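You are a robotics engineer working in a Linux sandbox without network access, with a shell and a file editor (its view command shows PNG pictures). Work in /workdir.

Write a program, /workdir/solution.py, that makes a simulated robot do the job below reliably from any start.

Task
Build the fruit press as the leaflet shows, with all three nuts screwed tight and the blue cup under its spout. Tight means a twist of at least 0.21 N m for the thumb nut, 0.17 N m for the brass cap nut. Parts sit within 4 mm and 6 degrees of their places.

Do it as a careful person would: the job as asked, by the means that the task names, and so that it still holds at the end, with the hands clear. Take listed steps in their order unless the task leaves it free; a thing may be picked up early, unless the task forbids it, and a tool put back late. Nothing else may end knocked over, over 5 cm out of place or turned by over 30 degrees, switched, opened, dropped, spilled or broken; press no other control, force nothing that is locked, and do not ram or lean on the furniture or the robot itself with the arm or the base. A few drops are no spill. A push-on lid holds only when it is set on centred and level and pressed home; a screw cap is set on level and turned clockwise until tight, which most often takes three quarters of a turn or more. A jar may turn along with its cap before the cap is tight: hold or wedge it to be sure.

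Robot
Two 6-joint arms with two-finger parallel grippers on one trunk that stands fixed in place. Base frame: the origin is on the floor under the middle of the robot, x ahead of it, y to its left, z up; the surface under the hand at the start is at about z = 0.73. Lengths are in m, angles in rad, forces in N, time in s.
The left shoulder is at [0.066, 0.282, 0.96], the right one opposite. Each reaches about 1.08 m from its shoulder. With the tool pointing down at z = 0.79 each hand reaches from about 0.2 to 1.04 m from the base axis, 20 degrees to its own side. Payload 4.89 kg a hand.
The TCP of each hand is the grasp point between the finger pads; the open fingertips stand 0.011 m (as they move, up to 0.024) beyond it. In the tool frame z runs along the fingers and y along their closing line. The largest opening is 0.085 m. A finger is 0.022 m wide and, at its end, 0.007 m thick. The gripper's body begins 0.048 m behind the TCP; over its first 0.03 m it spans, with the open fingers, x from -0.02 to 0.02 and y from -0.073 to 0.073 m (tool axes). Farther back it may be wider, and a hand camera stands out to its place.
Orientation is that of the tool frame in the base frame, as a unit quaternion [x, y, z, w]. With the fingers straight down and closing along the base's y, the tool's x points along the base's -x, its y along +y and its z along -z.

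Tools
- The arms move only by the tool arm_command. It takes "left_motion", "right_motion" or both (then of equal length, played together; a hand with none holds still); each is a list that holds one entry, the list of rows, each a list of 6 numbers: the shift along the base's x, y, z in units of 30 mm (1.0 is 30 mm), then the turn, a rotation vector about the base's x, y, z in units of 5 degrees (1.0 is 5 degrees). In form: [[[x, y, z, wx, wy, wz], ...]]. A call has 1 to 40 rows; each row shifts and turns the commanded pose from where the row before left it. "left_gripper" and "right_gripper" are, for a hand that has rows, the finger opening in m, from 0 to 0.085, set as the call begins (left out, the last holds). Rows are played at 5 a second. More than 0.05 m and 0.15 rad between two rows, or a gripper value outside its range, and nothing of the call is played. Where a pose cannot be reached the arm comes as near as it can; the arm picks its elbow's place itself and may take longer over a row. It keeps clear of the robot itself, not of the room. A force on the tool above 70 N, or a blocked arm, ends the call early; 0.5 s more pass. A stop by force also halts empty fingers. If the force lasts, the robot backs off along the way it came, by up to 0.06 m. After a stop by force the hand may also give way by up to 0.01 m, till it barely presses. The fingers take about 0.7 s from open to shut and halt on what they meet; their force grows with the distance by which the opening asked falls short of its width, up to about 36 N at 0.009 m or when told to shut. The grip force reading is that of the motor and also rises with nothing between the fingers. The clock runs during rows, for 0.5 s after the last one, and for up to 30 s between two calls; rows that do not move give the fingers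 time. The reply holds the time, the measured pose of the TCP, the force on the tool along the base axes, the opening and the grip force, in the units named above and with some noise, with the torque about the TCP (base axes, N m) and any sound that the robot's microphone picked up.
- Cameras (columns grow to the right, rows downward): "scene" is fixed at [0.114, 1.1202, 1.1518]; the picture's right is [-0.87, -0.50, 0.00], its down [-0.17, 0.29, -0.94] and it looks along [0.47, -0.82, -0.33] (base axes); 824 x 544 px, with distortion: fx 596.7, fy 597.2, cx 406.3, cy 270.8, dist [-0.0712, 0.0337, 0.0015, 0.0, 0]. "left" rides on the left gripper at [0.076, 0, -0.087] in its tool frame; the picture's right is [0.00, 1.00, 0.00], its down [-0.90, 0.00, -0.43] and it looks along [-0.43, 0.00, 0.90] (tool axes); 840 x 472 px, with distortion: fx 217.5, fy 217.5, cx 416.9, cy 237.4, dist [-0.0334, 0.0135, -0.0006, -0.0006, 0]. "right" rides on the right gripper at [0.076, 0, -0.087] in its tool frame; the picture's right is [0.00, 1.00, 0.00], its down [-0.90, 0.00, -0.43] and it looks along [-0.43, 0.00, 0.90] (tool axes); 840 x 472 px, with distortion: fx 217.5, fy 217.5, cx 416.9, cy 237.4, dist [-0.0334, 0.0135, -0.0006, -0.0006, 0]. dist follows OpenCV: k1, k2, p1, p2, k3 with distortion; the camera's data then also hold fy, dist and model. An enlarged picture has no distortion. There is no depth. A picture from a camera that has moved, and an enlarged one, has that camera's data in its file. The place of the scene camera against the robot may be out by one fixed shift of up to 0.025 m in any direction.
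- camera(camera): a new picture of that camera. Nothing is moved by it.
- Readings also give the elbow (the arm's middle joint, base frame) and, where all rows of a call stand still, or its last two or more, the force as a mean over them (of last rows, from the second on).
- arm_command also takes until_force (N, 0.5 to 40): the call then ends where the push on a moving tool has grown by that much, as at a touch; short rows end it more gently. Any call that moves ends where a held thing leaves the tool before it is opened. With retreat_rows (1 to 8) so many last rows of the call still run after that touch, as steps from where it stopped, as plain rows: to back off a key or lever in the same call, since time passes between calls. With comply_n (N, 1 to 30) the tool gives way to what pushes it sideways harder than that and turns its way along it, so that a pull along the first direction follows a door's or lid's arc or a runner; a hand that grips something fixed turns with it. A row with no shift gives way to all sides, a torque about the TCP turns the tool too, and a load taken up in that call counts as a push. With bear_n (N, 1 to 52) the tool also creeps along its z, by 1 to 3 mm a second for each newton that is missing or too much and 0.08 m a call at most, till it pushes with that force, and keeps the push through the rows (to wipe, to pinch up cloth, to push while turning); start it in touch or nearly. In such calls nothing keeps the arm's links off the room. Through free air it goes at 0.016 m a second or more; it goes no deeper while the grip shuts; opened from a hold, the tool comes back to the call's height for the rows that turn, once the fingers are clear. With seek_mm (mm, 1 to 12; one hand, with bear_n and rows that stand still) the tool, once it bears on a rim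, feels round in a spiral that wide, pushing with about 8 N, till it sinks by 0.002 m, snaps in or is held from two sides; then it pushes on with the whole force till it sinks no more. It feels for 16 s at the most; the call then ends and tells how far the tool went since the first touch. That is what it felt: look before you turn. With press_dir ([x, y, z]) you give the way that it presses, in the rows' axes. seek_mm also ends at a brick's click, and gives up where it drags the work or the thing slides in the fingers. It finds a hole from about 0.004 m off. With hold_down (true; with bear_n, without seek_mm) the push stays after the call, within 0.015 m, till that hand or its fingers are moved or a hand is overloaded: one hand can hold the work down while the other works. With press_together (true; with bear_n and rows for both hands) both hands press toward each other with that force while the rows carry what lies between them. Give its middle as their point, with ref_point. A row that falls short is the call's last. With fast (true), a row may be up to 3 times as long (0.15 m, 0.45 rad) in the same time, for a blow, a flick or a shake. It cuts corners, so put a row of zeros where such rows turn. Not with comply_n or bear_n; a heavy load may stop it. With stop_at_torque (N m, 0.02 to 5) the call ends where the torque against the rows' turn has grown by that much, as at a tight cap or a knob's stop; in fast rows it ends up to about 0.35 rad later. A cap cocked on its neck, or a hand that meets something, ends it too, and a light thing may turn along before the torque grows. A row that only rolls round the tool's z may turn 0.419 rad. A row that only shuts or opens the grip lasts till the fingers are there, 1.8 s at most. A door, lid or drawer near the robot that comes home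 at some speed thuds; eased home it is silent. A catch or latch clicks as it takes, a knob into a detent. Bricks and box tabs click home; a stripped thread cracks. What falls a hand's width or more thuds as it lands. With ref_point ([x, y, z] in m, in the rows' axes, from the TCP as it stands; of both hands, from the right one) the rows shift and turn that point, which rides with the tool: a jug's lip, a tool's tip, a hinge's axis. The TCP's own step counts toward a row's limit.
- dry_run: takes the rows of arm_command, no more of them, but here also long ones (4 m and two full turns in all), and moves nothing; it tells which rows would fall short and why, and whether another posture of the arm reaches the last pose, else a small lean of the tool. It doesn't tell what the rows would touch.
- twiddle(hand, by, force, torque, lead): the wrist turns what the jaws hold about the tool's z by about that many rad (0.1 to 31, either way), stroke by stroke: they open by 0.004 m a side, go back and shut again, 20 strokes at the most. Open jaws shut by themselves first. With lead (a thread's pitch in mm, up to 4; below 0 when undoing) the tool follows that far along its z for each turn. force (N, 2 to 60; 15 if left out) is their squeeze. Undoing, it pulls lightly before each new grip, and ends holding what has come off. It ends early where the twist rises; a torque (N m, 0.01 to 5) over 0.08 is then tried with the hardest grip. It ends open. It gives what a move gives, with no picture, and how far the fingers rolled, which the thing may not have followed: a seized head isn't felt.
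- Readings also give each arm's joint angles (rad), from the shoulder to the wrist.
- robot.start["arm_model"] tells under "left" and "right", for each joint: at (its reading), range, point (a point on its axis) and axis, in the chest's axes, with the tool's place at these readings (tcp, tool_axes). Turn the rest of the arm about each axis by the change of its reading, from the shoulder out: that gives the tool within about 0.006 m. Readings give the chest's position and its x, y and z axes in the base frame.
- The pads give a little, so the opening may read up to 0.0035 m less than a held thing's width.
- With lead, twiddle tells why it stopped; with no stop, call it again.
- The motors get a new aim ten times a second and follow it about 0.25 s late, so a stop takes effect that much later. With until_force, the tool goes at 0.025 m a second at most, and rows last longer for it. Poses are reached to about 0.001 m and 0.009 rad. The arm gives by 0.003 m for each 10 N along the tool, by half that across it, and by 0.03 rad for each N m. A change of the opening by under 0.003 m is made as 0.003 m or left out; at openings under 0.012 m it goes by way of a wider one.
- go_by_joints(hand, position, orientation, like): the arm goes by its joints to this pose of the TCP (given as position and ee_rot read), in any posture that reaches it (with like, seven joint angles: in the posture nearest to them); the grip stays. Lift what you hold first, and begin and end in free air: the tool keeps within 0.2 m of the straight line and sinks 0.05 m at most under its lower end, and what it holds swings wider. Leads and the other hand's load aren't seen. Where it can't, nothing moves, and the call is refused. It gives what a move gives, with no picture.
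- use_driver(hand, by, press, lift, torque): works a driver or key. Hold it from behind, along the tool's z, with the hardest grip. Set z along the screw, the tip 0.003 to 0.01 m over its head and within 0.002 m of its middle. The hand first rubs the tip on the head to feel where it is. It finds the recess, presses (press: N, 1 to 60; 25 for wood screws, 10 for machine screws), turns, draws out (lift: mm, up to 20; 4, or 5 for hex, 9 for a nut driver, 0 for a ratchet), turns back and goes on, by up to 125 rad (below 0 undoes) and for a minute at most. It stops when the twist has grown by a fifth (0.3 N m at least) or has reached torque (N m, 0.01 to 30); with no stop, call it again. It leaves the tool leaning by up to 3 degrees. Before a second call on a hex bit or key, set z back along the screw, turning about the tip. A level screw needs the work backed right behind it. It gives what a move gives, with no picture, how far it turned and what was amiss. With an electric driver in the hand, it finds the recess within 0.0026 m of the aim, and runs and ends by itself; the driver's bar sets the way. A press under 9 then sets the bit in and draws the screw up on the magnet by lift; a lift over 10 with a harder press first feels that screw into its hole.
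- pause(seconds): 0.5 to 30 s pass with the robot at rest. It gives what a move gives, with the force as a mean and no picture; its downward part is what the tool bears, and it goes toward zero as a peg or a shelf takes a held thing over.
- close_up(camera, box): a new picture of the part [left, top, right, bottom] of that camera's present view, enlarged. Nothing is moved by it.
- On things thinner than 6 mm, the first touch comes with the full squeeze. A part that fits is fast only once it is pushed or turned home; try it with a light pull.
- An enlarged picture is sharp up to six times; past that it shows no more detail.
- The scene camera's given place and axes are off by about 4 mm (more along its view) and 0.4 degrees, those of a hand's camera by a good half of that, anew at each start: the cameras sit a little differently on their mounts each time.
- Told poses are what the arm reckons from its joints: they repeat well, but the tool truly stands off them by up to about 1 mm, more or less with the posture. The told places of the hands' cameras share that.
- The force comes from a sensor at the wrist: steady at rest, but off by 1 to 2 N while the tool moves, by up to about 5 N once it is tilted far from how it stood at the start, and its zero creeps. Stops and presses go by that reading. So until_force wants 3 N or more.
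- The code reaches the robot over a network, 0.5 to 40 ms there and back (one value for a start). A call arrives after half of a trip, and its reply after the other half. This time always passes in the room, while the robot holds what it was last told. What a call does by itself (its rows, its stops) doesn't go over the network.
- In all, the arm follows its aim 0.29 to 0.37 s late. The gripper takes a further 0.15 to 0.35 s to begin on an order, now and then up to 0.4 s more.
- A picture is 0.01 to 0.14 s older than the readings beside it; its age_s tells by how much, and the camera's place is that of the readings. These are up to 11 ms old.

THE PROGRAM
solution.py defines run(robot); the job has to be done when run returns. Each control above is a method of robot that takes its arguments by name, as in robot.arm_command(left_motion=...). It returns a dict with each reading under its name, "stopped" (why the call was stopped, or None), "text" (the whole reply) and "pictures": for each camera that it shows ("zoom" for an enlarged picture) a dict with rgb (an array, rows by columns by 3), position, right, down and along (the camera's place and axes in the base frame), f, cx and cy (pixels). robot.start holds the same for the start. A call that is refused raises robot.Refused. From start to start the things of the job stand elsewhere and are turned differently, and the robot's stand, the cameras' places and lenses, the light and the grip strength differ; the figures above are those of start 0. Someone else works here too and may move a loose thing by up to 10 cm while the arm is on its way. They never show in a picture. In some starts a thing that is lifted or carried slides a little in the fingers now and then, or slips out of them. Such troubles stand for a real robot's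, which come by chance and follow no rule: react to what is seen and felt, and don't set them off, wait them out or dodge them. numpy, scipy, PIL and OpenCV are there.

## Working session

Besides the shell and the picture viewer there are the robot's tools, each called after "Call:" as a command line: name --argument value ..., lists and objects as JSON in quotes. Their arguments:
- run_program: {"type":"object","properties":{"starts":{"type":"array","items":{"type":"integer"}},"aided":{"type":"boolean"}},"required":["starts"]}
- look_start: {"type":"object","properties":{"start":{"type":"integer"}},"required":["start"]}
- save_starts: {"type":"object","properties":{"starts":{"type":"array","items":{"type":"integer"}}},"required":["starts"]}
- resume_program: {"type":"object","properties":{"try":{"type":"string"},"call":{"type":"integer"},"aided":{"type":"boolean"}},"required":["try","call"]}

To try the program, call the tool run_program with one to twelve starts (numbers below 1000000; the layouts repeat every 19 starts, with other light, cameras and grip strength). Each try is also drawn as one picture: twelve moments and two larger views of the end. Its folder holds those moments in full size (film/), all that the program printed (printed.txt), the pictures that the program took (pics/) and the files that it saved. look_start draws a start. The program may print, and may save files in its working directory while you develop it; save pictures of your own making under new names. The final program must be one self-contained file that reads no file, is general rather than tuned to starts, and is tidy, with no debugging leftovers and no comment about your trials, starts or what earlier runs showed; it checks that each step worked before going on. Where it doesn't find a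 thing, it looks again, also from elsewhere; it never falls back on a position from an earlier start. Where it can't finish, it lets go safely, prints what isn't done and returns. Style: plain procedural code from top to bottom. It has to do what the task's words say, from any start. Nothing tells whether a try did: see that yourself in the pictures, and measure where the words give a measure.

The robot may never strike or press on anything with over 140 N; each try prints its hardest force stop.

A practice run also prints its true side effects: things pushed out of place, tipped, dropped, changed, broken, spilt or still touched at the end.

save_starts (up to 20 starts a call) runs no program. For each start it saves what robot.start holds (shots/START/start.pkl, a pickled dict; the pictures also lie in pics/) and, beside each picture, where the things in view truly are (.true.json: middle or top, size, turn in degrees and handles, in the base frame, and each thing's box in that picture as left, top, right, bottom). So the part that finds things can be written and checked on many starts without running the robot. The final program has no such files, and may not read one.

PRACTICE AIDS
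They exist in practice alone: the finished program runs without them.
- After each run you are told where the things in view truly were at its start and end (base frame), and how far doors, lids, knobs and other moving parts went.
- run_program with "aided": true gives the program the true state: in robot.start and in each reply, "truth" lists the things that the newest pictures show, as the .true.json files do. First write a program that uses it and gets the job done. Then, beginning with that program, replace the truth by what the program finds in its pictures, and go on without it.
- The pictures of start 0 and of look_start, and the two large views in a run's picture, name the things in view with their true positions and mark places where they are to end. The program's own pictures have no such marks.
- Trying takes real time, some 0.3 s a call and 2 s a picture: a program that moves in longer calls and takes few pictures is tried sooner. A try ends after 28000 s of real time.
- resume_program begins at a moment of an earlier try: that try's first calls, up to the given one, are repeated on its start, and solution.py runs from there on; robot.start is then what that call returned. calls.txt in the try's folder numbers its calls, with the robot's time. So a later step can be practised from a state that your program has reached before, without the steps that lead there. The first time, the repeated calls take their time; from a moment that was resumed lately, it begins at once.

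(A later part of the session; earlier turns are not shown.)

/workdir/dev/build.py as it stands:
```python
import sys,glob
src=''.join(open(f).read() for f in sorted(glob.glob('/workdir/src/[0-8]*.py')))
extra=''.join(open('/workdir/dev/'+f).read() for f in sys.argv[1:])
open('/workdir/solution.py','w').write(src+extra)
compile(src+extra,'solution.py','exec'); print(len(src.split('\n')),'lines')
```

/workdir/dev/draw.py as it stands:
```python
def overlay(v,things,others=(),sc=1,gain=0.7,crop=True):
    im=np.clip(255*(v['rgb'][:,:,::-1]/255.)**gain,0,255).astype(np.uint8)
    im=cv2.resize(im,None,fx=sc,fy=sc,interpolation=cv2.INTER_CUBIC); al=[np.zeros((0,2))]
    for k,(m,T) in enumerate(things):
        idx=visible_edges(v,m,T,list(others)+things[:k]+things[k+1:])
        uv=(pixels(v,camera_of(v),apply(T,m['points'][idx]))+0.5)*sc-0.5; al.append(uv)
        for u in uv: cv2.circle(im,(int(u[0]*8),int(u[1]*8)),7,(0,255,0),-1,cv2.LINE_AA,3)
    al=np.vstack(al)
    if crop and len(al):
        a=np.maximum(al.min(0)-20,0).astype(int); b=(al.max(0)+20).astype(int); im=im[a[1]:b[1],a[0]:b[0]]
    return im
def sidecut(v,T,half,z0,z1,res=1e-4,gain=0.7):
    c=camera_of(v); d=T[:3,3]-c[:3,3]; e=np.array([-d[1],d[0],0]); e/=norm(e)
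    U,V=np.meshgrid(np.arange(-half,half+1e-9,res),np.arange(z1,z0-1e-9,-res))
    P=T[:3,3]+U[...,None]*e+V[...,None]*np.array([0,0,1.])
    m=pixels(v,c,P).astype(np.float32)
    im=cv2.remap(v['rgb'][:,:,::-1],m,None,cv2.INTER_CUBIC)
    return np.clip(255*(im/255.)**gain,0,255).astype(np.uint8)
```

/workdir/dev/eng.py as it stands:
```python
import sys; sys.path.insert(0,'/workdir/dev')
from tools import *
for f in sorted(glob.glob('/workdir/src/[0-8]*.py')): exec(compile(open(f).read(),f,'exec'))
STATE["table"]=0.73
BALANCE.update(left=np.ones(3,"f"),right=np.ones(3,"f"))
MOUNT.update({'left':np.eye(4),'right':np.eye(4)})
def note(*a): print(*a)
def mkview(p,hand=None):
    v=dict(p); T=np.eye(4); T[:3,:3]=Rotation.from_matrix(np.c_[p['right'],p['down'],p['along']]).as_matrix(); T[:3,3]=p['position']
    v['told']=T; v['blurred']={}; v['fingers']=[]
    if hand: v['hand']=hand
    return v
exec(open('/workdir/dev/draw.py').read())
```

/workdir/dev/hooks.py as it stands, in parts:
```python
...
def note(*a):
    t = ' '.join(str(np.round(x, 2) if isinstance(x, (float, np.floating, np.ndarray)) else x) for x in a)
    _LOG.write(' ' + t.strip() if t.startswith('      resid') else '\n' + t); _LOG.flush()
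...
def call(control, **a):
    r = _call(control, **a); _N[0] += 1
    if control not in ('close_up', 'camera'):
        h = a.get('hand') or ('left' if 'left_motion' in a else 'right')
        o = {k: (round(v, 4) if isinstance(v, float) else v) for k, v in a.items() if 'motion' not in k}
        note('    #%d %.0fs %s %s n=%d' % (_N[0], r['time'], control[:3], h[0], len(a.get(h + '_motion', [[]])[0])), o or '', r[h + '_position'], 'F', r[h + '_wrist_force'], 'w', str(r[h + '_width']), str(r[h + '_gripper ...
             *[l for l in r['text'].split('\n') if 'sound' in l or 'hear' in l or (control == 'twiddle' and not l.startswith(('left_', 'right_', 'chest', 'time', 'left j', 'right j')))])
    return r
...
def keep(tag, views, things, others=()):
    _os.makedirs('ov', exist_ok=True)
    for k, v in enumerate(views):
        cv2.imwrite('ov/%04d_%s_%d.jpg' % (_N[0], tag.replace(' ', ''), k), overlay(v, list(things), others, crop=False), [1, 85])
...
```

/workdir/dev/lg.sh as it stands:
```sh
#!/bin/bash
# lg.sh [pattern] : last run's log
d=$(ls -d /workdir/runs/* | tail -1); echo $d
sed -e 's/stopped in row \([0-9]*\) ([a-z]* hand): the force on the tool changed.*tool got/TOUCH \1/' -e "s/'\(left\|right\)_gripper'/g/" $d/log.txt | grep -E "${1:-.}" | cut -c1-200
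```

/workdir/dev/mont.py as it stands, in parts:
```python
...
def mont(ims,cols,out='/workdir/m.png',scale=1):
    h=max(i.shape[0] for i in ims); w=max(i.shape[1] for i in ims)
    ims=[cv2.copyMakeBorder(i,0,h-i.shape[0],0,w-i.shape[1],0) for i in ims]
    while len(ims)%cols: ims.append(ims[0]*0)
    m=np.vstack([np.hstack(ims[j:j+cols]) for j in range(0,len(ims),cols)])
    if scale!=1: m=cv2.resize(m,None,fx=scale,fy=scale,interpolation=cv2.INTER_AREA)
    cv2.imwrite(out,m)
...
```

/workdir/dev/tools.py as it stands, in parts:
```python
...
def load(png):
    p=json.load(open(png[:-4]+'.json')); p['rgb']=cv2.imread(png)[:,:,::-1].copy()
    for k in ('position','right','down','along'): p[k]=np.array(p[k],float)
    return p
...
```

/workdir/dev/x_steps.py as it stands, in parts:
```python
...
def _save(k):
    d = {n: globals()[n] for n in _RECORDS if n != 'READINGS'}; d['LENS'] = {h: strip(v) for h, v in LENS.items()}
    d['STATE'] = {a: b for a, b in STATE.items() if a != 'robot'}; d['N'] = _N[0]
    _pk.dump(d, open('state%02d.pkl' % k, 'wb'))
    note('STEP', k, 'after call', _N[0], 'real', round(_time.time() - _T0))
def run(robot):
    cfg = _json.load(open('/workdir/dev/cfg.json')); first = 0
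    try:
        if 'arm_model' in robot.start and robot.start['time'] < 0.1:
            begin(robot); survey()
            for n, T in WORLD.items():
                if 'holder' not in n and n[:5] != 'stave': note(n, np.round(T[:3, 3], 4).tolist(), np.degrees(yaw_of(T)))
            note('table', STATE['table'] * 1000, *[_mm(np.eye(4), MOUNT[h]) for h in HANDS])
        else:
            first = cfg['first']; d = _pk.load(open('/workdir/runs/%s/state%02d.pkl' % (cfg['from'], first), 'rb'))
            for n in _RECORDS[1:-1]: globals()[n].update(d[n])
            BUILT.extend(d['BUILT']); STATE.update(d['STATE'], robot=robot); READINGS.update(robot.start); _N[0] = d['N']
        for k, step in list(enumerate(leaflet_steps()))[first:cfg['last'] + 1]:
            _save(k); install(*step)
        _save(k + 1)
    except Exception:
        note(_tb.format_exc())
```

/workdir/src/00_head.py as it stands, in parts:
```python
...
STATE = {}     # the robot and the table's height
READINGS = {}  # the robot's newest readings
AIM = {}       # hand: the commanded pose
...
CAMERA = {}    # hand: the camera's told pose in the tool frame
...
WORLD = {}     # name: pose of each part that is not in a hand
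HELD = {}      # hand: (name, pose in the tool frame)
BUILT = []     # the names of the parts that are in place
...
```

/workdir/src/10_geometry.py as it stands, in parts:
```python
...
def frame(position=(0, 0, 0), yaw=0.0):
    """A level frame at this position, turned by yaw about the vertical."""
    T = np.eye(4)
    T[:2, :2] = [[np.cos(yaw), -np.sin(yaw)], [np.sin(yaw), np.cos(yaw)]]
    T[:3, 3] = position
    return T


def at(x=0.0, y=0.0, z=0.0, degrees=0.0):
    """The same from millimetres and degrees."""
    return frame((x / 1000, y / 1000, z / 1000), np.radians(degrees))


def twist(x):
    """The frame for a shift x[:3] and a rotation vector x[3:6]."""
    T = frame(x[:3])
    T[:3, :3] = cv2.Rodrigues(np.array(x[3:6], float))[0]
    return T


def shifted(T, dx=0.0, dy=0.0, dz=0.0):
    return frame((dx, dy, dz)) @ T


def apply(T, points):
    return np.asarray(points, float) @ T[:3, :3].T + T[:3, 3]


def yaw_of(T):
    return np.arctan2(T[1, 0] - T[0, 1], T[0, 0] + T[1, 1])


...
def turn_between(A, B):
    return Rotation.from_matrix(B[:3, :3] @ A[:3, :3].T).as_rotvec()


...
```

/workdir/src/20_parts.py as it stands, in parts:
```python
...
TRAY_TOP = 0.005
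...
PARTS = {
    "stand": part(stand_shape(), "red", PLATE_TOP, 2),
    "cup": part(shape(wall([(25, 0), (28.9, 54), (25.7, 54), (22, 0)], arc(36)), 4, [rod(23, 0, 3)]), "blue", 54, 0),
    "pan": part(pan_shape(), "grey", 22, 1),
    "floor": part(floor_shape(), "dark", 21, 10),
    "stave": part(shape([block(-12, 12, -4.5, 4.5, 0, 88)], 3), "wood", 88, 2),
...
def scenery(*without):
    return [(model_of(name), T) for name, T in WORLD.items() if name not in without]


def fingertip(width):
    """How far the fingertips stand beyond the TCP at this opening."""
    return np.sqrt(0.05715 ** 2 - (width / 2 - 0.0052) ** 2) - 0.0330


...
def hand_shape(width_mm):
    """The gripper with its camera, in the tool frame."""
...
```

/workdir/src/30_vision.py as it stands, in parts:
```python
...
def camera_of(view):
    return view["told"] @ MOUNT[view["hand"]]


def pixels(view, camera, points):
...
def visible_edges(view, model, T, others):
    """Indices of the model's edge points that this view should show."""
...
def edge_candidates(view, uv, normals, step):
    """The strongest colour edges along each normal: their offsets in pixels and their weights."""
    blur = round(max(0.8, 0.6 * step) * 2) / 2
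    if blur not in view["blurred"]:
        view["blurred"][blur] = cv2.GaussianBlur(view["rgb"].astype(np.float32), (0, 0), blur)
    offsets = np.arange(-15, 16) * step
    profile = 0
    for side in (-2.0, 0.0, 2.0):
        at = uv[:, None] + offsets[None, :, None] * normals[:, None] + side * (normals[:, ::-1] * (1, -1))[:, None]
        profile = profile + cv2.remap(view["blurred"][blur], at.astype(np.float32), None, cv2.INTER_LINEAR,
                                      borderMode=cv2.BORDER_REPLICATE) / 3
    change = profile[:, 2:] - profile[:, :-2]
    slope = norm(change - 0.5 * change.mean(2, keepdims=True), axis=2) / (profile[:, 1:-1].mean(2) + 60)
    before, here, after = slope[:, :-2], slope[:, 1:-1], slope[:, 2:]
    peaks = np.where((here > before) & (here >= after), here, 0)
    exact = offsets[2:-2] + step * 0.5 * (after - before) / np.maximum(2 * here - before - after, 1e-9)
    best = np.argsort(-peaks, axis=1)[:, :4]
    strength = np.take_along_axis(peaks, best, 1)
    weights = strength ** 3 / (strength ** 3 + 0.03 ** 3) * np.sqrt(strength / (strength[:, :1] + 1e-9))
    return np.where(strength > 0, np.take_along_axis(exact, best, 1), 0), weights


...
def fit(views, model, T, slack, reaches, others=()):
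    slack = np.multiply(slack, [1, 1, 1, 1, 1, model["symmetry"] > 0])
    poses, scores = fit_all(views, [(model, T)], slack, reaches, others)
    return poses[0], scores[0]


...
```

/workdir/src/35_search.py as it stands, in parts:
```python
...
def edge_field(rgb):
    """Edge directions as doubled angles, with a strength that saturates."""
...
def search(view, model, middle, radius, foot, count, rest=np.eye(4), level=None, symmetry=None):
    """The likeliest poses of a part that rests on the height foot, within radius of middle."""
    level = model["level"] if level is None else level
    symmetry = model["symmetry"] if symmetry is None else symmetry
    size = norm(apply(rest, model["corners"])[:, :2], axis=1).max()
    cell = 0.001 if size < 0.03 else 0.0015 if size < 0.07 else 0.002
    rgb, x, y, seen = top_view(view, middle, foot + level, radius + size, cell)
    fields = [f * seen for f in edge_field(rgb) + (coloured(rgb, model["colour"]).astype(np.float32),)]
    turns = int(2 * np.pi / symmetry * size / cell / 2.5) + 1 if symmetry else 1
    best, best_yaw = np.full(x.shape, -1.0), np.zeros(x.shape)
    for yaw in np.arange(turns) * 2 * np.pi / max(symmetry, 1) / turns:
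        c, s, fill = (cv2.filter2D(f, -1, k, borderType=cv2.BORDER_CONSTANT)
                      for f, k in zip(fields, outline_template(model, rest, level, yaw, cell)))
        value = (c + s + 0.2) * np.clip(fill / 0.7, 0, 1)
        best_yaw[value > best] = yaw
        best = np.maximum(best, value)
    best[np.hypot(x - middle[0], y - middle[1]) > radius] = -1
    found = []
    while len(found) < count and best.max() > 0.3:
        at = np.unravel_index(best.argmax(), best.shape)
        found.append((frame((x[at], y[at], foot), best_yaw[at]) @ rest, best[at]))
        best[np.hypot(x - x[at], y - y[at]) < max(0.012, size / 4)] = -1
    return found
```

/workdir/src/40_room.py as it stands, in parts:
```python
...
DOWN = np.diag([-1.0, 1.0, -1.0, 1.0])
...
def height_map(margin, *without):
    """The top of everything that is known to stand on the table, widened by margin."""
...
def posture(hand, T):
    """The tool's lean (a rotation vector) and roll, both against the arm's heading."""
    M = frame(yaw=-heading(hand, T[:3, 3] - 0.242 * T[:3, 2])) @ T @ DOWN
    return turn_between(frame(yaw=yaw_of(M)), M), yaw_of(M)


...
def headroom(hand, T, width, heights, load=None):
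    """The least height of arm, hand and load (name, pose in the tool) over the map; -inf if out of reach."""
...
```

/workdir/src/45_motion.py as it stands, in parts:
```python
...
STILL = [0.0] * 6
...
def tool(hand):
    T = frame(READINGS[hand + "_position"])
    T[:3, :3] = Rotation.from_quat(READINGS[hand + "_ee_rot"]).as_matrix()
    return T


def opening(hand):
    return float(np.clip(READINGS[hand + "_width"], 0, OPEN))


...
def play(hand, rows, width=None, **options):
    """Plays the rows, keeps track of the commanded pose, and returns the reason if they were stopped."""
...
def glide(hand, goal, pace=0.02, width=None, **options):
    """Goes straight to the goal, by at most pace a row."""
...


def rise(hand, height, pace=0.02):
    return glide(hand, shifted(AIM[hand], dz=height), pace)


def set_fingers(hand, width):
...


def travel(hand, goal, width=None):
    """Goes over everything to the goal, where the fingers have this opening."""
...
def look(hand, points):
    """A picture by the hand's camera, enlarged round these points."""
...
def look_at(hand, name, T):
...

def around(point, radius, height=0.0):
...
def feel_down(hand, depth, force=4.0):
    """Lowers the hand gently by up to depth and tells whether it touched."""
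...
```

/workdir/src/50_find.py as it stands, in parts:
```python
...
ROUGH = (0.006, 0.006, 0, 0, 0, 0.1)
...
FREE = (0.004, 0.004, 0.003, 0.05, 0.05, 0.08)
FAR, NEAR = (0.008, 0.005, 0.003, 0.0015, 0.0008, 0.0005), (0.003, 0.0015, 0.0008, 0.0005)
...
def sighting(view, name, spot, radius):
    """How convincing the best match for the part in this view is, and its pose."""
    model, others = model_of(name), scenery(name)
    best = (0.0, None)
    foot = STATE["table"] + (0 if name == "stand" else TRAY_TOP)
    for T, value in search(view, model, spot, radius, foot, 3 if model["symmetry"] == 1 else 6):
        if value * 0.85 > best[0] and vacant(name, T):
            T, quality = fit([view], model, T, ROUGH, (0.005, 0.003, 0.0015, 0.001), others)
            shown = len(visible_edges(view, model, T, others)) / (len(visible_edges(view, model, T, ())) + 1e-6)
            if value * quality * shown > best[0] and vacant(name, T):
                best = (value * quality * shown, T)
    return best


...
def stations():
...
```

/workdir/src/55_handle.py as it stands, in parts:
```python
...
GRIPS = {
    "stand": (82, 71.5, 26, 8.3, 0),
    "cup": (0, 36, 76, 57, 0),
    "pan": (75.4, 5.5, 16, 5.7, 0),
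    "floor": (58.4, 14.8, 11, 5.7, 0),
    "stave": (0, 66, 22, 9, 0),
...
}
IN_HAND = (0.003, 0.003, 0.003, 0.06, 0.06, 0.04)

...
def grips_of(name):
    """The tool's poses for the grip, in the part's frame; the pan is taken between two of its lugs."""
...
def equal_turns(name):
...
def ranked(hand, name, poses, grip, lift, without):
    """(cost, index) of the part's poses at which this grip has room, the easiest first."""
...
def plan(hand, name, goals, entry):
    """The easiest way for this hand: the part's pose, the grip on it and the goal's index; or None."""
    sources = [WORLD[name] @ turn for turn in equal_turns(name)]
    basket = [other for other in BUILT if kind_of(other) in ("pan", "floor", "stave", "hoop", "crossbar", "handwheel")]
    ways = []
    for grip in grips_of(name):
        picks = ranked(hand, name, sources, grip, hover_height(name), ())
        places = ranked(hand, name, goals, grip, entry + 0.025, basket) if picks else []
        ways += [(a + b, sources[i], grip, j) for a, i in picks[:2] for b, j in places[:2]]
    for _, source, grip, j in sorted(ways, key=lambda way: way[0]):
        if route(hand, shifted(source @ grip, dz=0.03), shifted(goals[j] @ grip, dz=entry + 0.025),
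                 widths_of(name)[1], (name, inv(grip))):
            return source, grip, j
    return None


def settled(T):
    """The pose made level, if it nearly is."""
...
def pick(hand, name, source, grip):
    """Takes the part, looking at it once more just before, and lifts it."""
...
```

```bash
cd /workdir && dev/lg.sh | grep -v '#[0-9] \|#[123][0-9] ' | tail -50
```

```text
/workdir/runs/015_start17
stand [0.5301, 0.2506, 0.7302] -91.57
cup [0.4051, 0.4869, 0.7352] 0.0
floor [0.4344, 0.6633, 0.7352] 22.08
hoop [0.5211, 0.4939, 0.7352] 0.0
pan [0.63, 0.6528, 0.7352] -100.95
plunger [0.6629, 0.4977, 0.7352] 0.0
leaflet [0.7478, 0.5506, 0.7302] 0.0
crossbar [0.6836, -0.0655, 0.7352] 89.95
handwheel [0.5836, 0.02, 0.7352] -0.24
cap nut [0.5985, -0.1259, 0.7352] 0.0
thumb nut 0 [0.5318, -0.1646, 0.7352] 0.0
thumb nut 1 [0.5366, -0.0782, 0.7352] 0.0
table 730.19 [-2.1 -0.7 2.5 | 0.2 -0.0 0.1] [1.1 2.6 -6.7 | -0.1 -0.1 -0.1]
STEP 0 after call 40 real 105
== cup left call 40 rolls -0.06 0.06
    #41 107s arm r n=23  [0.4004, -0.6609, 1.14] F [0.0, 0.0, -0.3] w 0.0603 0.0  resid [0.3 -1.0 -0.1 | 0.2 0.3 -0.1]
    #42 111s arm l n=13 {g: 0.076} [0.3696, 0.5472, 0.8802] F [0.1, -0.3, 0.4] w 0.0759 0.1  resid [-0.5 -0.3 -0.2 | -0.1 -0.1 -0.2]
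    #44 113s arm l n=7 {g: 0.076} [0.405, 0.4866, 0.8303] F [0.2, -0.8, 0.0] w 0.0759 0.1  resid [-0.1 -0.3 -0.1 | -0.1 -0.1 -0.2]
  free fit cup [0.6 -0.0 -0.7 | 0.1 -0.2 0.0] z 4.34
  level fit [0.4 -0.2 -0.6 | 0.0 0.0 0.0] z 4.4 0.86
    #46 114s arm l n=2  [0.4054, 0.4866, 0.8126] F [0.1, -0.2, 0.0] w 0.0759 0.1  resid [-0.1 -0.1 -0.2 | -0.1 -0.1 -0.2]
  above [-0.1 -0.1 -0.2 | -0.1 -0.1 -0.2]
    #47 116s arm l n=7 {'until_force': 6} [0.4055, 0.4867, 0.7898] F [-0.3, 0.1, 0.1] w 0.0759 0.1  resid [0.0 -0.0 0.0 | -0.1 -0.1 -0.2]
  at grip [0.0 -0.0 0.0 | -0.1 -0.1 -0.2]
    #48 118s arm l n=2 {g: 0.052} [0.4055, 0.4867, 0.7899] F [-0.2, 0.1, 0.1] w 0.0567 19.0  resid [0.0 -0.0 0.1 | -0.1 -0.1 -0.2]
  gripped [-0.1 0.3 0.2 | 0.0 -0.0 -0.0] 0.82
    #50 120s arm l n=5  [0.4052, 0.4865, 0.8197] F [-0.1, 0.0, -1.3] w 0.0567 19.3  resid [-0.3 -0.2 -0.1 | -0.1 -0.1 -0.2]
    #51 124s arm l n=15  [0.4056, 0.2543, 0.8102] F [0.3, -0.4, -0.7] w 0.0567 19.5  resid [0.5 0.6 -0.1 | 0.0 -0.2 0.2]
  hold [-0.4 -0.1 -0.0 | -0.1 -0.3 -0.0] 0.77 rel [ 0.41  0.33 55.09]
  support stand [0.0 0.0 0.0 | 0.0 0.0 0.0] 0.0
    #54 125s arm l n=2  [0.4057, 0.2534, 0.7971] F [-0.4, 0.0, -0.5] w 0.0567 18.9  resid [-0.1 -0.4 -0.2 | -0.1 0.1 -0.3]
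    #55 126s arm l n=2  [0.4056, 0.2536, 0.7891] F [-0.3, -0.2, -0.8] w 0.0567 19.0  resid [-0.2 -0.2 -0.2 | -0.1 0.1 -0.3]
  above [-0.2 -0.2 -0.2 | -0.1 0.1 -0.3]
    #56 127s arm l n=5 {'until_force': 4} [0.4056, 0.2535, 0.7848] F [-0.6, -0.2, -0.5] w 0.0567 19.5 TOUCH 4 resid [-0.1 -0.3 -0.0 | -0.1 -0.0 -0.3]
  down [-0.2 -0.3 -0.5 | -0.1 -0.0 -0.3]
    #57 129s arm l n=2 {g: 0.076} [0.4056, 0.2535, 0.7848] F [-0.8, 0.0, 0.1] w 0.0759 0.2  resid [-0.1 -0.3 -0.0 | -0.1 -0.0 -0.3]
    #58 131s arm l n=6  [0.4055, 0.2537, 0.8254] F [0.2, 0.0, 0.1] w 0.0759 0.0  resid [-0.2 -0.1 0.6 | -0.1 -0.0 -0.3]
  check [-0.1 -0.6 -0.1 | -0.1 -0.0 -0.3] 0.82
STEP 1 after call 59 real 141
Traceback (most recent call last):
  File "solution.py", line 1168, in run
    _save(k); install(*step)
              ~~~~~~~^^^^^^^
  File "solution.py", line 1100, in install
    raise Setback(f"neither hand can bring the {kind} to its place")
<run_path>.Setback: neither hand can bring the pan to its place
```

```bash
cd /workdir && ls runs/015_start17/pics | grep png | head -30 | tr '\n' ' '; cat >> dev/eng.py <<'E'
def restore(run,k):
    d=pickle.load(open(glob.glob('/workdir/runs/%03d_*'%run)[0]+'/state%02d.pkl'%k,'rb'))
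    for n in ('AIM','BASE','LENS','BALANCE','CAMERA','MOUNT','WORLD','HELD'): globals()[n].clear(); globals()[n].update(d[n])
    BUILT[:]=d['BUILT']; STATE.update(d['STATE']); return d
def pview(run,n,hand='left',width=85):
    v=mkview(load(glob.glob('/workdir/runs/%03d_*'%run)[0]+'/pics/%03d_zoom.png'%n),hand)
    v['fingers']=[(hand_shape(width),v['told']@inv(CAMERA[hand]))]; return v
def _mm(A, B):
    return '[%.1f %.1f %.1f | %.1f %.1f %.1f]' % tuple(np.r_[(B - A)[:3, 3] * 1000, np.degrees(turn_between(A, B))])
E
sed -n 18,30p runs/015_start17/calls.txt | cut -c1-150
```

```text
000_left.png 000_right.png 000_scene.png 010_zoom.png 011_zoom.png 014_zoom.png 015_zoom.png 017_zoom.png 018_zoom.png 021_zoom.png 022_zoom.png 025_zoom.png 026_zoom.png 029_zoom.png 032_zoom.png 036_zoom.png 039_zoom.png 040_zoom.png 043_zoom.png 044_zoom.png 047_zoom.png 048_zoom.png 050_zoom.png 051_zoom.png 055_zoom.png 058_zoom.png 062_zoom.png 066_zoom.png 067_zoom.png 074_zoom.png 18 43.5 s arm_command
19 43.5 s close_up
20 43.5 s close_up
21 46.7 s arm_command
22 48.2 s arm_command
23 48.2 s close_up
24 51.5 s arm_command
25 51.5 s close_up
26 54.7 s arm_command
27 60.0 s arm_command
28 60.0 s close_up
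29 78.6 s arm_command
30 78.7 s close_up
```

```bash
cd /workdir && cat > /tmp/a.py <<'E'
exec(open('/workdir/dev/eng.py').read())
restore(15,1); WORLD.pop('pan'); WORLD.pop('leaflet')
m=PARTS['pan']; ims=[]
for n in (32,36):
    v=pview(15,n); spot=stations()[0 if n==36 else 1]
    for T,val in search(v,m,spot,0.24,STATE['table']+TRAY_TOP,3):
        T2,q=fit([v],m,T,ROUGH,(0.005,0.003,0.0015,0.001),scenery())
        print(n,T[:3,3],np.degrees(yaw_of(T)),val,_mm(T,T2),q)
        if val>0.4: ims.append(overlay(v,[(m,T),],crop=True,sc=2)); ims.append(overlay(v,[(m,T2),],crop=True,sc=2))
mont(ims[:4],2)
E
python /tmp/a.py
```

```text
32 [0.51006598 0.48863886 0.73518706] -68.68421052631582 0.5598410367965698 [-3.7 -3.3 0.0 | 0.0 0.0 1.1] 0.13529246567550307
32 [0.54606598 0.48863886 0.73518706] 7.105263157894737 0.5234687924385071 [-0.1 -0.7 0.0 | 0.0 0.0 2.1] 0.12888932185141674
32 [0.47806598 0.48463886 0.73518706] -61.578947368421034 0.3742978274822235 [-0.4 -2.8 0.0 | 0.0 0.0 0.6] 0.10076352923319332
```

View /workdir/m.png

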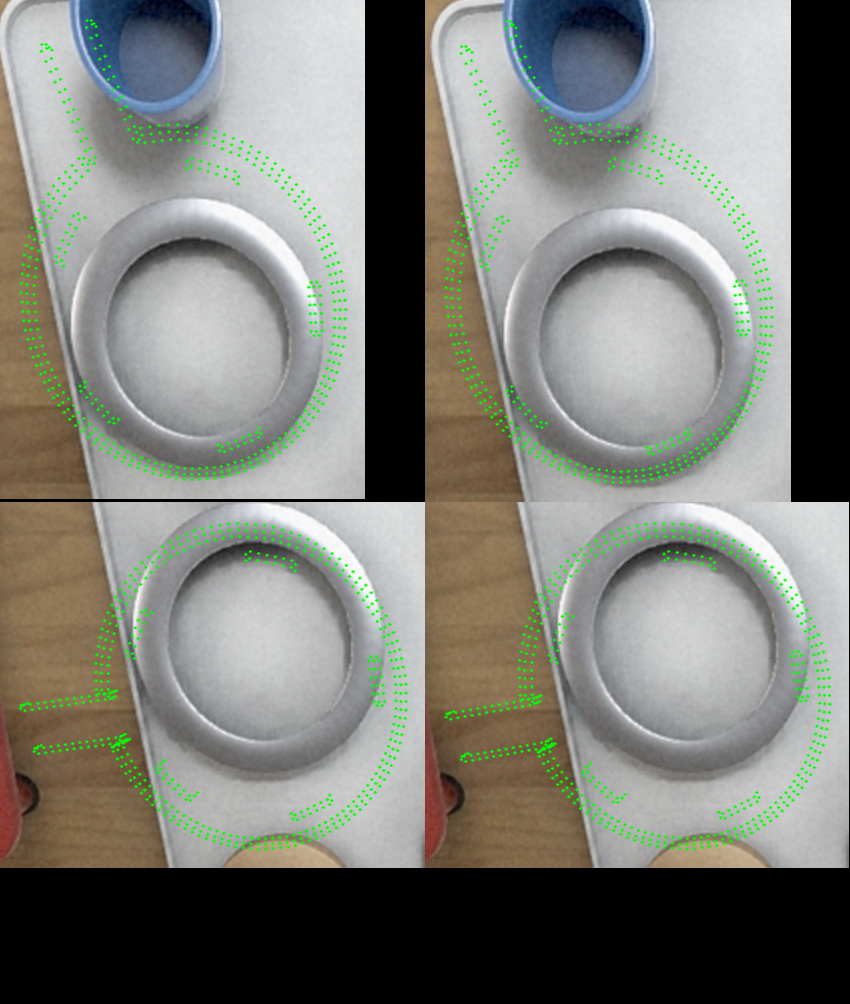

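```bash
cd /workdir && sed -i 's/for n in (32,36)/for n in (32,)/; s/0 if n==36 else 1/0/' /tmp/a.py && python /tmp/a.py
```

```text
32 [0.63206598 0.64863886 0.73518706] -97.10526315789474 0.9375413656234741 [-2.1 4.2 0.0 | 0.0 0.0 -3.8] 0.3678036892949142
32 [0.42606598 0.65463886 0.73518706] -26.052631578947377 0.7127717137336731 [-2.3 -2.6 0.0 | 0.0 0.0 0.7] 0.18371645991125413
32 [0.54406598 0.50263886 0.73518706] 113.6842105263158 0.6594342589378357 [0.8 0.4 0.0 | 0.0 0.0 -0.8] 0.17177203698382926
```

View /workdir/m.png

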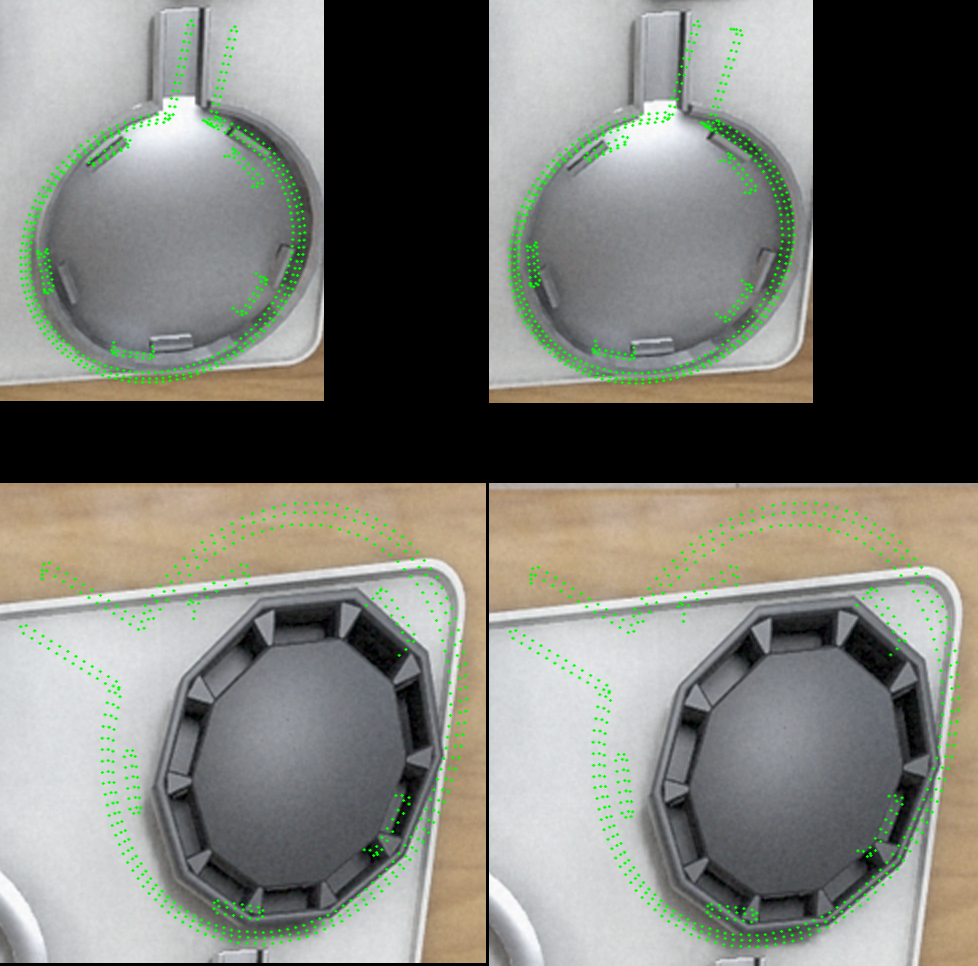

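```bash
cd /workdir && python - <<'E'
p='src/35_search.py'; s=open(p).read()
s=s.rstrip('\n')+'''


def likeliest(views, model, T, moves, others, cell=0.001):
    """The pose T @ move whose edges lie best on those in the pictures, blurred to this cell size."""
    poses = T @ np.array(moves)
    turn = poses[:, :3, :3].transpose(0, 2, 1)
    value = np.zeros(len(poses))
    for view in views:
        camera = camera_of(view)
        index = visible_edges(view, model, T, others)
        index = index[::len(index) // 300 + 1]
        if len(index) >= 6:
            points = model["points"][index] @ turn + poses[:, None, :3, 3]
            uv = pixels(view, camera, points)
            along = pixels(view, camera, points + 1e-4 * model["tangents"][index] @ turn) - uv
            angle = 2 * np.arctan2(along[..., 0], -along[..., 1])
            zoom = min(1, norm(points[0].mean(0) - camera[:3, 3]) / view["f"] / cell)
            small = cv2.resize(view["rgb"].astype(np.float32), None, fx=zoom, fy=zoom, interpolation=cv2.INTER_AREA)
            c, s = (cv2.remap(field, ((uv + 0.5) * zoom - 0.5).astype(np.float32), None, cv2.INTER_LINEAR)
                    for field in edge_field(small))
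            value += (c * np.cos(angle) + s * np.sin(angle)).sum(1)
    return poses[value.argmax()] if value.any() else T


def nearby(model):
    """Level moves of up to 12 mm and 16 degrees."""
    steps = np.arange(-12, 13, 2)
    angles = {0: [0], 1: range(-16, 17, 2)}.get(model["symmetry"], range(-6, 7, 2))
    return [at(x, y, 0, a) for x in steps for y in steps for a in angles]
'''
s=s.replace("at = np.unravel_index(best.argmax(), best.shape)","peak = np.unravel_index(best.argmax(), best.shape)").replace("[at]","[peak]")
open(p,'w').write(s)
p='src/30_vision.py'; s=open(p).read()
s=s.replace("        at = uv[:, None] + offsets","        line = uv[:, None] + offsets").replace("[blur], at.astype(","[blur], line.astype(")
open(p,'w').write(s)
p='src/50_find.py'; s=open(p).read()
s=s.replace("            T, quality = fit([view], model, T, ROUGH,","            T = likeliest([view], model, T, nearby(model), others)\n            T, quality = fit([view], model, T, ROUGH,")
open(p,'w').write(s)
E
cat > /tmp/a.py <<'E'
exec(open('/workdir/dev/eng.py').read())
import time
restore(15,1); WORLD.pop('pan')
v=pview(15,32); t=time.time()
val,T=sighting(v,'pan',stations()[0],0.24); print(val,T[:3,3],np.degrees(yaw_of(T)),time.time()-t)
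WORLD['pan']=T
goal=WORLD['stand']@at(z=70)
for g in grips_of('pan'):
    print([ (np.degrees(posture('left',X@g)[1]).round(), [round(1000*headroom('left',X@g,0.016,height_map(m,'pan')),1) for m in (0.002,0.005)]) for X in (T,goal)])
E
python /tmp/a.py
```

```text
0.45215093572632375 [0.62722337 0.65843442 0.73518706] -84.07266986336514 2.6988980770111084
[(np.float64(-149.0), [np.float64(10.5), np.float64(10.5)]), (np.float64(-119.0), [np.float64(-4.5), np.float64(-4.5)])]
[(np.float64(31.0), [np.float64(10.5), np.float64(10.5)]), (np.float64(61.0), [np.float64(-54.4), np.float64(-54.4)])]
[(np.float64(-84.0), [np.float64(10.5), np.float64(10.5)]), (np.float64(-56.0), [np.float64(-54.4), np.float64(-54.4)])]
[(np.float64(96.0), [np.float64(10.5), np.float64(10.5)]), (np.float64(124.0), [np.float64(-4.5), np.float64(-4.5)])]
```

```bash
cd /workdir && python - <<'E'
p='dev/x_steps.py'; s=open(p).read()
s=s.replace("        for k, step in list","        exec(cfg.get('pre', ''), globals()); k = first - 1\n        for k, step in list")
s=s.replace("        _save(k + 1)\n","        _save(k + 1)\n        if cfg.get('post'): exec(open('/workdir/dev/' + cfg['post']).read(), globals())\n")
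open(p,'w').write(s)
p='src/55_handle.py'; s=open(p).read()
s=s.replace("IN_HAND = ","LET_GO_ABOVE = {\"pan\": 0.005}  # the outer finger meets the stand's ring before the pan is down\nIN_HAND = ")
s=s.replace("        places = ranked(hand, name, goals, grip,","        places = ranked(hand, name, [shifted(T, dz=LET_GO_ABOVE.get(name, 0)) for T in goals], grip,")
open(p,'w').write(s)
E
cat > dev/p_floor.py <<'E'
h='left'; name='floor'
sources=[WORLD[name]@t for t in equal_turns(name)]; G=grips_of(name)
c,k,j=min((c,k,j) for j,g in enumerate(G) for c,k in ranked(h,name,sources,g,0.05,()))
src=sources[k]; g=G[j]; note('== probe',j)
hover=shifted(src@g,dz=0.03); travel(h,shifted(hover@frame((0,0.07,0)),dz=0.05),0.016); vs=[look_at(h,name,src)]; travel(h,hover); vs.append(look_at(h,name,src))
T,q=fit(vs,PARTS[name],src,FREE,FAR,scenery(name)); T,q=fit(vs,PARTS[name],settled(T),np.multiply(FREE,(1,1,1,0,0,1)),NEAR,scenery(name)); note('fit',_mm(src,T),q)
WORLD[name]=T
def tipz(): return (tool(h)[2,3]-fingertip(opening(h))-STATE['table']-0.005)*1000
for pad,x in ((52,0),(53.5,0),(54.3,0),(54.9,0),(20,0)):
    w=opening(h)*1000
    P=T@at(x,pad+w/2,26+1000*fingertip(w/1000),180*j)@DOWN
    glide(h,P); glide(h,shifted(P,dz=-0.022),0.0015,until_force=5); r=call('pause',seconds=0.5); note('pad',pad,'tip',tipz(),r['left_wrist_force'])
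    if pad>50:
        play(h,[STILL]*6,bear_n=15); r=READINGS;  note('   pressed tip',tipz(),r['left_wrist_force'],(inv(T)@tool(h))[:3,3]*1000)
        if pad==54.3: keep('probe',[look(h,around(apply(T,(0,0.054,0.015)),0.015,0.015))],[(PARTS[name],T)])
    rise(h,0.02)
E
echo '{"first":1,"last":1,"from":"015_start17","pre":"WORLD[\"pan\"]=frame((0.6272,0.6584,0.7352),np.radians(-84.07))","post":"p_floor.py"}' > dev/cfg.json; python dev/build.py hooks.py x_steps.py
```

```text
1150 lines
```

Call:
resume_program --try "015_start17" --call 59

```text
start 17: the program ran to its end; ended at 205 s after 47 calls; force stops 0; side effects: none; picture: runs/016_start17/film.png
truly, at the start (base frame, m): fruit press stand middle [0.53, 0.25, 0.846], turned -92.0 degrees; tasting cup middle [0.406, 0.487, 0.762], turned -6.0 degrees; juice pan middle [0.606, 0.657, 0.746], turned -86.0 degrees; basket floor middle [0.435, 0.663, 0.745], turned -86.0 degrees; wooden stave middle [0.42, 0.047, 0.779], turned -90.0 degrees; wooden stave middle [0.42, -0.009, 0.779], turned -90.0 degrees; wooden stave middle [0.42, -0.065, 0.779], turned -90.0 degrees; wooden stave middle [0.42, -0.121, 0.779], turned -90.0 degrees; wooden stave middle [0.42, -0.177, 0.779], turned -90.0 degrees; wooden stave middle [0.49, 0.047, 0.779], turned -90.0 degrees; wooden stave middle [0.49, -0.009, 0.779], turned -90.0 degrees; wooden stave middle [0.49, -0.065, 0.779], turned -90.0 degrees; wooden stave middle [0.49, -0.121, 0.779], turned -90.0 degrees; wooden stave middle [0.49, -0.177, 0.779], turned -90.0 degrees; basket hoop middle [0.521, 0.494, 0.745], turned -86.0 degrees; press plunger middle [0.664, 0.498, 0.78], turned -86.0 degrees
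truly, at the end (base frame, m): fruit press stand middle [0.53, 0.25, 0.846], turned -92.0 degrees; tasting cup middle [0.405, 0.253, 0.757], turned -38.0 degrees; juice pan middle [0.51, 0.251, 0.811], turned -92.0 degrees; basket floor middle [0.435, 0.664, 0.745], turned -86.0 degrees; wooden stave middle [0.42, 0.047, 0.779], turned -90.0 degrees; wooden stave middle [0.42, -0.009, 0.779], turned -90.0 degrees; wooden stave middle [0.42, -0.065, 0.779], turned -90.0 degrees; wooden stave middle [0.42, -0.121, 0.779], turned -90.0 degrees; wooden stave middle [0.42, -0.177, 0.779], turned -90.0 degrees; wooden stave middle [0.49, 0.047, 0.779], turned -90.0 degrees; wooden stave middle [0.49, -0.009, 0.779], turned -90.0 degrees; wooden stave middle [0.49, -0.065, 0.779], turned -90.0 degrees; wooden stave middle [0.49, -0.121, 0.779], turned -90.0 degrees; wooden stave middle [0.49, -0.177, 0.779], turned -90.0 degrees; basket hoop middle [0.522, 0.494, 0.745], turned -86.0 degrees; press plunger middle [0.664, 0.498, 0.78], turned -86.0 degrees
```

```bash
cd /workdir && dev/lg.sh | sed 's/resid.*//'
```

```text
/workdir/runs/016_start17
STEP 1 after call 59 real 102
== pan left call 59 rolls 1.67 2.16
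    #60 137s arm l n=28 {g: 0.016} [0.6311, 0.6618, 0.8535] F [-0.1, -0.4, -0.5] w 0.0165 0.0  
    #62 140s arm l n=7 {g: 0.016} [0.6839, 0.7089, 0.8036] F [-0.1, -0.2, 0.3] w 0.0165 0.1  
  free fit pan [-0.3 0.0 -0.2 | 0.1 0.2 -1.6] z 4.84
  level fit [-0.2 0.0 -0.1 | 0.0 0.0 -1.6] z 4.92 0.59
    #64 141s arm l n=2  [0.6848, 0.7067, 0.7869] F [-0.3, -0.3, -0.5] w 0.0165 0.0  
  above [0.3 -0.5 0.4 | -0.2 -0.1 -0.1]
    #65 143s arm l n=7 {'until_force': 6} [0.6849, 0.7072, 0.7648] F [-0.4, -0.7, -0.5] w 0.0165 0.1  
  at grip [0.4 -0.0 0.1 | -0.2 -0.1 -0.1]
    #66 145s arm l n=2 {g: 0.0} [0.6848, 0.7072, 0.7647] F [-1.5, -1.0, -0.6] w 0.0057 28.1  
  gripped [0.9 0.6 0.2 | 0.0 0.1 0.1] 0.62
    #68 147s arm l n=5  [0.6843, 0.707, 0.7946] F [0.0, -0.5, -3.4] w 0.0057 28.0  
    #69 152s arm l n=25  [0.5919, 0.2926, 0.8651] F [-0.3, 0.1, -3.3] w 0.006 28.5  
  hold [0.0 0.6 -2.4 | 0.8 -1.4 0.1] 0.65 rel [-0.17 74.21 32.02]
  support stand [0.4 -0.1 0.0 | 0.0 0.0 -0.1] 0.6
    #72 154s arm l n=2  [0.5931, 0.2924, 0.8523] F [-0.3, -0.1, -3.6] w 0.006 28.4  
    #73 155s arm l n=2  [0.5936, 0.2925, 0.8442] F [-0.2, -0.2, -3.4] w 0.006 28.1  
  above [0.7 0.2 -0.2 | 0.1 -0.2 0.0]
    #74 157s arm l n=8 {'until_force': 10} [0.5928, 0.2921, 0.8346] F [-0.3, -0.5, -1.4] w 0.006 28.4 TOUCH 7 
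  down [-0.1 -0.2 4.7 | 0.2 -0.1 0.0]
    #75 158s arm l n=2 {g: 0.016} [0.5928, 0.2921, 0.8347] F [-0.4, -0.5, 0.5] w 0.0159 0.1  
    #76 160s arm l n=5  [0.5929, 0.2923, 0.8726] F [0.0, -0.1, -0.5] w 0.0159 0.0  
  check [0.3 0.7 2.0 | 0.9 2.0 0.3] 0.43
STEP 2 after call 77 real 143
== probe 0
    #78 166s arm l n=25 {g: 0.016} [0.3265, 0.7317, 0.8543] F [0.0, -0.7, 0.2] w 0.0159 0.1  
    #80 168s arm l n=7  [0.385, 0.6941, 0.8039] F [-0.6, -0.3, 0.4] w 0.0159 0.0  
fit [0.2 0.1 -0.3 | 0.0 0.0 0.5] 0.42
    #82 170s arm l n=2  [0.3833, 0.6944, 0.7845] F [0.1, -0.2, -0.1] w 0.0159 0.2  
    #83 172s arm l n=16 {'until_force': 5} [0.3831, 0.6944, 0.7746] F [-0.2, -0.2, 0.7] w 0.0159 0.1 stopped in row 10 (left hand): the force on the tool changed by as much as was asked; the commanded
    #84 173s pau r n=0 {'seconds': 0.5} [0.4003, -0.6609, 1.1399] F [0.1, -0.1, -0.7] w 0.0603 0.1 
pad 52 tip 15.33 [-0.3, -0.3, 0.5]
    #85 175s arm l n=6 {'bear_n': 15} [0.3831, 0.6945, 0.7745] F [-2.5, -2.5, 16.4] w 0.0159 0.1  
   pressed tip 15.23 [-2.5, -2.5, 16.4] [-0.28 60.18 39.6 ]
    #86 176s arm l n=3  [0.3833, 0.6945, 0.7887] F [-0.5, 0.3, -0.2] w 0.0159 0.0  
    #87 177s arm l n=2  [0.3825, 0.6959, 0.7853] F [-0.3, -0.2, -0.2] w 0.0159 0.0  
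    #88 180s arm l n=16 {'until_force': 5} [0.3825, 0.6958, 0.7743] F [-0.3, -0.1, 0.3] w 0.0159 0.0 stopped in row 10 (left hand): the force on the tool changed by as much as was asked; the commanded
    #89 181s pau r n=0 {'seconds': 0.5} [0.4003, -0.6609, 1.1399] F [0.0, -0.2, -0.4] w 0.0603 0.0 
pad 53.5 tip 15.13 [-0.3, -0.4, -0.1]
    #90 183s arm l n=6 {'bear_n': 15} [0.3824, 0.696, 0.7742] F [-2.3, -2.9, 16.4] w 0.0159 0.2  
   pressed tip 14.93 [-2.3, -2.9, 16.4] [ 0.63 61.56 39.3 ]
    #91 184s arm l n=3  [0.3826, 0.6962, 0.7888] F [-0.1, -0.5, 0.0] w 0.0159 0.1  
    #92 185s arm l n=2  [0.3816, 0.6956, 0.7847] F [-0.6, -0.7, 0.2] w 0.0159 0.1  
    #93 188s arm l n=16 {'until_force': 5} [0.3815, 0.6956, 0.7742] F [-0.1, -0.3, 0.8] w 0.0159 0.1 stopped in row 10 (left hand): the force on the tool changed by as much as was asked; the commanded
    #94 189s pau r n=0 {'seconds': 0.5} [0.4003, -0.6609, 1.1399] F [-0.4, -0.4, -0.6] w 0.0603 0.0 
pad 54.3 tip 14.93 [0.3, -0.7, 0.1]
    #95 191s arm l n=6 {'bear_n': 15} [0.3814, 0.6958, 0.774] F [-1.4, -2.8, 13.6] w 0.0159 0.3  
   pressed tip 14.73 [-1.4, -2.8, 13.6] [-6.000e-02  6.231e+01  3.910e+01]
    #97 192s arm l n=3  [0.3811, 0.6956, 0.7883] F [-0.2, -0.3, -0.3] w 0.0159 0.0  
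    #98 193s arm l n=2  [0.3813, 0.6956, 0.7854] F [0.0, -0.1, -0.3] w 0.0159 0.1  
    #99 196s arm l n=16 {'until_force': 5} [0.3813, 0.6953, 0.7741] F [0.2, -0.1, 0.5] w 0.0159 0.0 stopped in row 10 (left hand): the force on the tool changed by as much as was asked; the commanded 
    #100 197s pau r n=0 {'seconds': 0.5} [0.4003, -0.6609, 1.1399] F [-0.2, -0.2, -0.2] w 0.0603 0.0 
pad 54.9 tip 14.83 [0.1, -0.2, 0.2]
    #101 199s arm l n=6 {'bear_n': 15} [0.3813, 0.6954, 0.7739] F [-2.2, -2.6, 14.5] w 0.0159 0.0  
   pressed tip 14.63 [-2.2, -2.6, 14.5] [-0.45 62.19 39.  ]
    #102 200s arm l n=3  [0.3814, 0.6958, 0.7885] F [-0.2, -0.6, -0.7] w 0.0159 0.2  
    #103 201s arm l n=3  [0.4108, 0.6778, 0.785] F [0.1, -0.6, -0.5] w 0.0159 0.0  
    #104 203s arm l n=16 {'until_force': 5} [0.4104, 0.678, 0.7804] F [0.4, -1.2, 0.7] w 0.0159 0.1 TOUCH 7 
    #105 204s pau r n=0 {'seconds': 0.5} [0.4003, -0.6609, 1.1399] F [-0.6, -0.4, -0.4] w 0.0603 0.0 
pad 20 tip 21.13 [0.2, -1.3, 0.3]
    #106 205s arm l n=3  [0.4104, 0.6779, 0.8004] F [-0.1, -0.9, -0.2] w 0.0159 0.1  
```

```bash
cd /workdir && cat > dev/p_floor.py <<'E'
h='left'; name='floor'
def sag():
    hold=HELD[h][1]; T=tool(h)@hold; v=look_at(h,name,T); tip=frame((0,0,0.02))
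    moves=[inv(hold)@tip@twist([0,0,dz/1000,np.radians(rx),np.radians(ry),0])@inv(tip)@hold for dz in (-2,0,2,4) for rx in range(-24,25,2) for ry in (-6,-3,0,3,6)]
    T=likeliest([v],PARTS[name],T,moves,scenery()); T,q=fit([v],PARTS[name],T,IN_HAND,NEAR,scenery())
    HELD[h]=(name,inv(tool(h))@T); note('   SAG',_mm(H0,inv(T)@tool(h)),q,'w',opening(h)*1000); keep('hold',[v],[(PARTS[name],T)])
for al in (12,8,16):
    a=np.radians(al); s,c=np.sin(a),np.cos(a); zt=21.2-(6.0+16.1*s)/c; w=5.3*c+(18-zt)*s
    M=np.array([59.8,zt])-(w/2-0.8)*np.array([c,-s])
    G=[at(0,M[0],M[1])@twist([0,0,0,-a,0,0])@at(0,0,1000*fingertip(w/1000),f)@DOWN for f in (0,180)]
    GRIPS[name]=(0,zt,11,w,0)
    sources=[WORLD[name]@t for t in equal_turns(name)]
    cst,k,j=min((cc,k,j) for j,g in enumerate(G) for cc,k in ranked(h,name,sources,g,0.05,()))
    note('== lean',al,M,w)
    pick(h,name,sources[k],G[j]); A=AIM[h].copy(); H0=G[j]
    for i in range(3):
        sag()
        if i<2:
            rise(h,0.09,0.035); glide(h,shifted(A,-0.08,0,0.09)@frame(yaw=0.3),0.048); glide(h,shifted(A,0,0,0.09),0.048); glide(h,A,0.035)
    B=sources[k]@inv(HELD[h][1])
    glide(h,shifted(B,dz=0.008)); feel_down(h,0.014,6); nm,hold=HELD.pop(h); WORLD[name]=settled(tool(h)@hold); set_fingers(h,0.011); rise(h,0.03,0.01)
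E
echo '{"first":2,"last":1,"from":"016_start17","post":"p_floor.py"}' > dev/cfg.json; python dev/build.py hooks.py x_steps.py
```

```text
1150 lines
```

Call:
resume_program --try "016_start17" --call 77

```text
start 17: the program ran to its end; ended at 234 s after 57 calls; force stops 0; side effects: none; picture: runs/017_start17/film.png
truly, at the start (base frame, m): fruit press stand middle [0.53, 0.25, 0.846], turned -92.0 degrees; tasting cup middle [0.406, 0.487, 0.762], turned -6.0 degrees; juice pan middle [0.606, 0.657, 0.746], turned -86.0 degrees; basket floor middle [0.435, 0.663, 0.745], turned -86.0 degrees; wooden stave middle [0.42, 0.047, 0.779], turned -90.0 degrees; wooden stave middle [0.42, -0.009, 0.779], turned -90.0 degrees; wooden stave middle [0.42, -0.065, 0.779], turned -90.0 degrees; wooden stave middle [0.42, -0.121, 0.779], turned -90.0 degrees; wooden stave middle [0.42, -0.177, 0.779], turned -90.0 degrees; wooden stave middle [0.49, 0.047, 0.779], turned -90.0 degrees; wooden stave middle [0.49, -0.009, 0.779], turned -90.0 degrees; wooden stave middle [0.49, -0.065, 0.779], turned -90.0 degrees; wooden stave middle [0.49, -0.121, 0.779], turned -90.0 degrees; wooden stave middle [0.49, -0.177, 0.779], turned -90.0 degrees; basket hoop middle [0.521, 0.494, 0.745], turned -86.0 degrees; press plunger middle [0.664, 0.498, 0.78], turned -86.0 degrees
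truly, at the end (base frame, m): fruit press stand middle [0.53, 0.25, 0.846], turned -92.0 degrees; tasting cup middle [0.405, 0.253, 0.757], turned -38.0 degrees; juice pan middle [0.51, 0.251, 0.811], turned -91.0 degrees; basket floor middle [0.432, 0.664, 0.745], turned -87.0 degrees; wooden stave middle [0.42, 0.047, 0.779], turned -90.0 degrees; wooden stave middle [0.42, -0.009, 0.779], turned -90.0 degrees; wooden stave middle [0.42, -0.065, 0.779], turned -90.0 degrees; wooden stave middle [0.42, -0.121, 0.779], turned -90.0 degrees; wooden stave middle [0.42, -0.177, 0.779], turned -90.0 degrees; wooden stave middle [0.49, 0.047, 0.779], turned -90.0 degrees; wooden stave middle [0.49, -0.009, 0.779], turned -90.0 degrees; wooden stave middle [0.49, -0.065, 0.779], turned -90.0 degrees; wooden stave middle [0.49, -0.121, 0.779], turned -90.0 degrees; wooden stave middle [0.49, -0.177, 0.779], turned -90.0 degrees; basket hoop middle [0.521, 0.494, 0.745], turned -86.0 degrees; press plunger middle [0.664, 0.498, 0.78], turned -86.0 degrees
```

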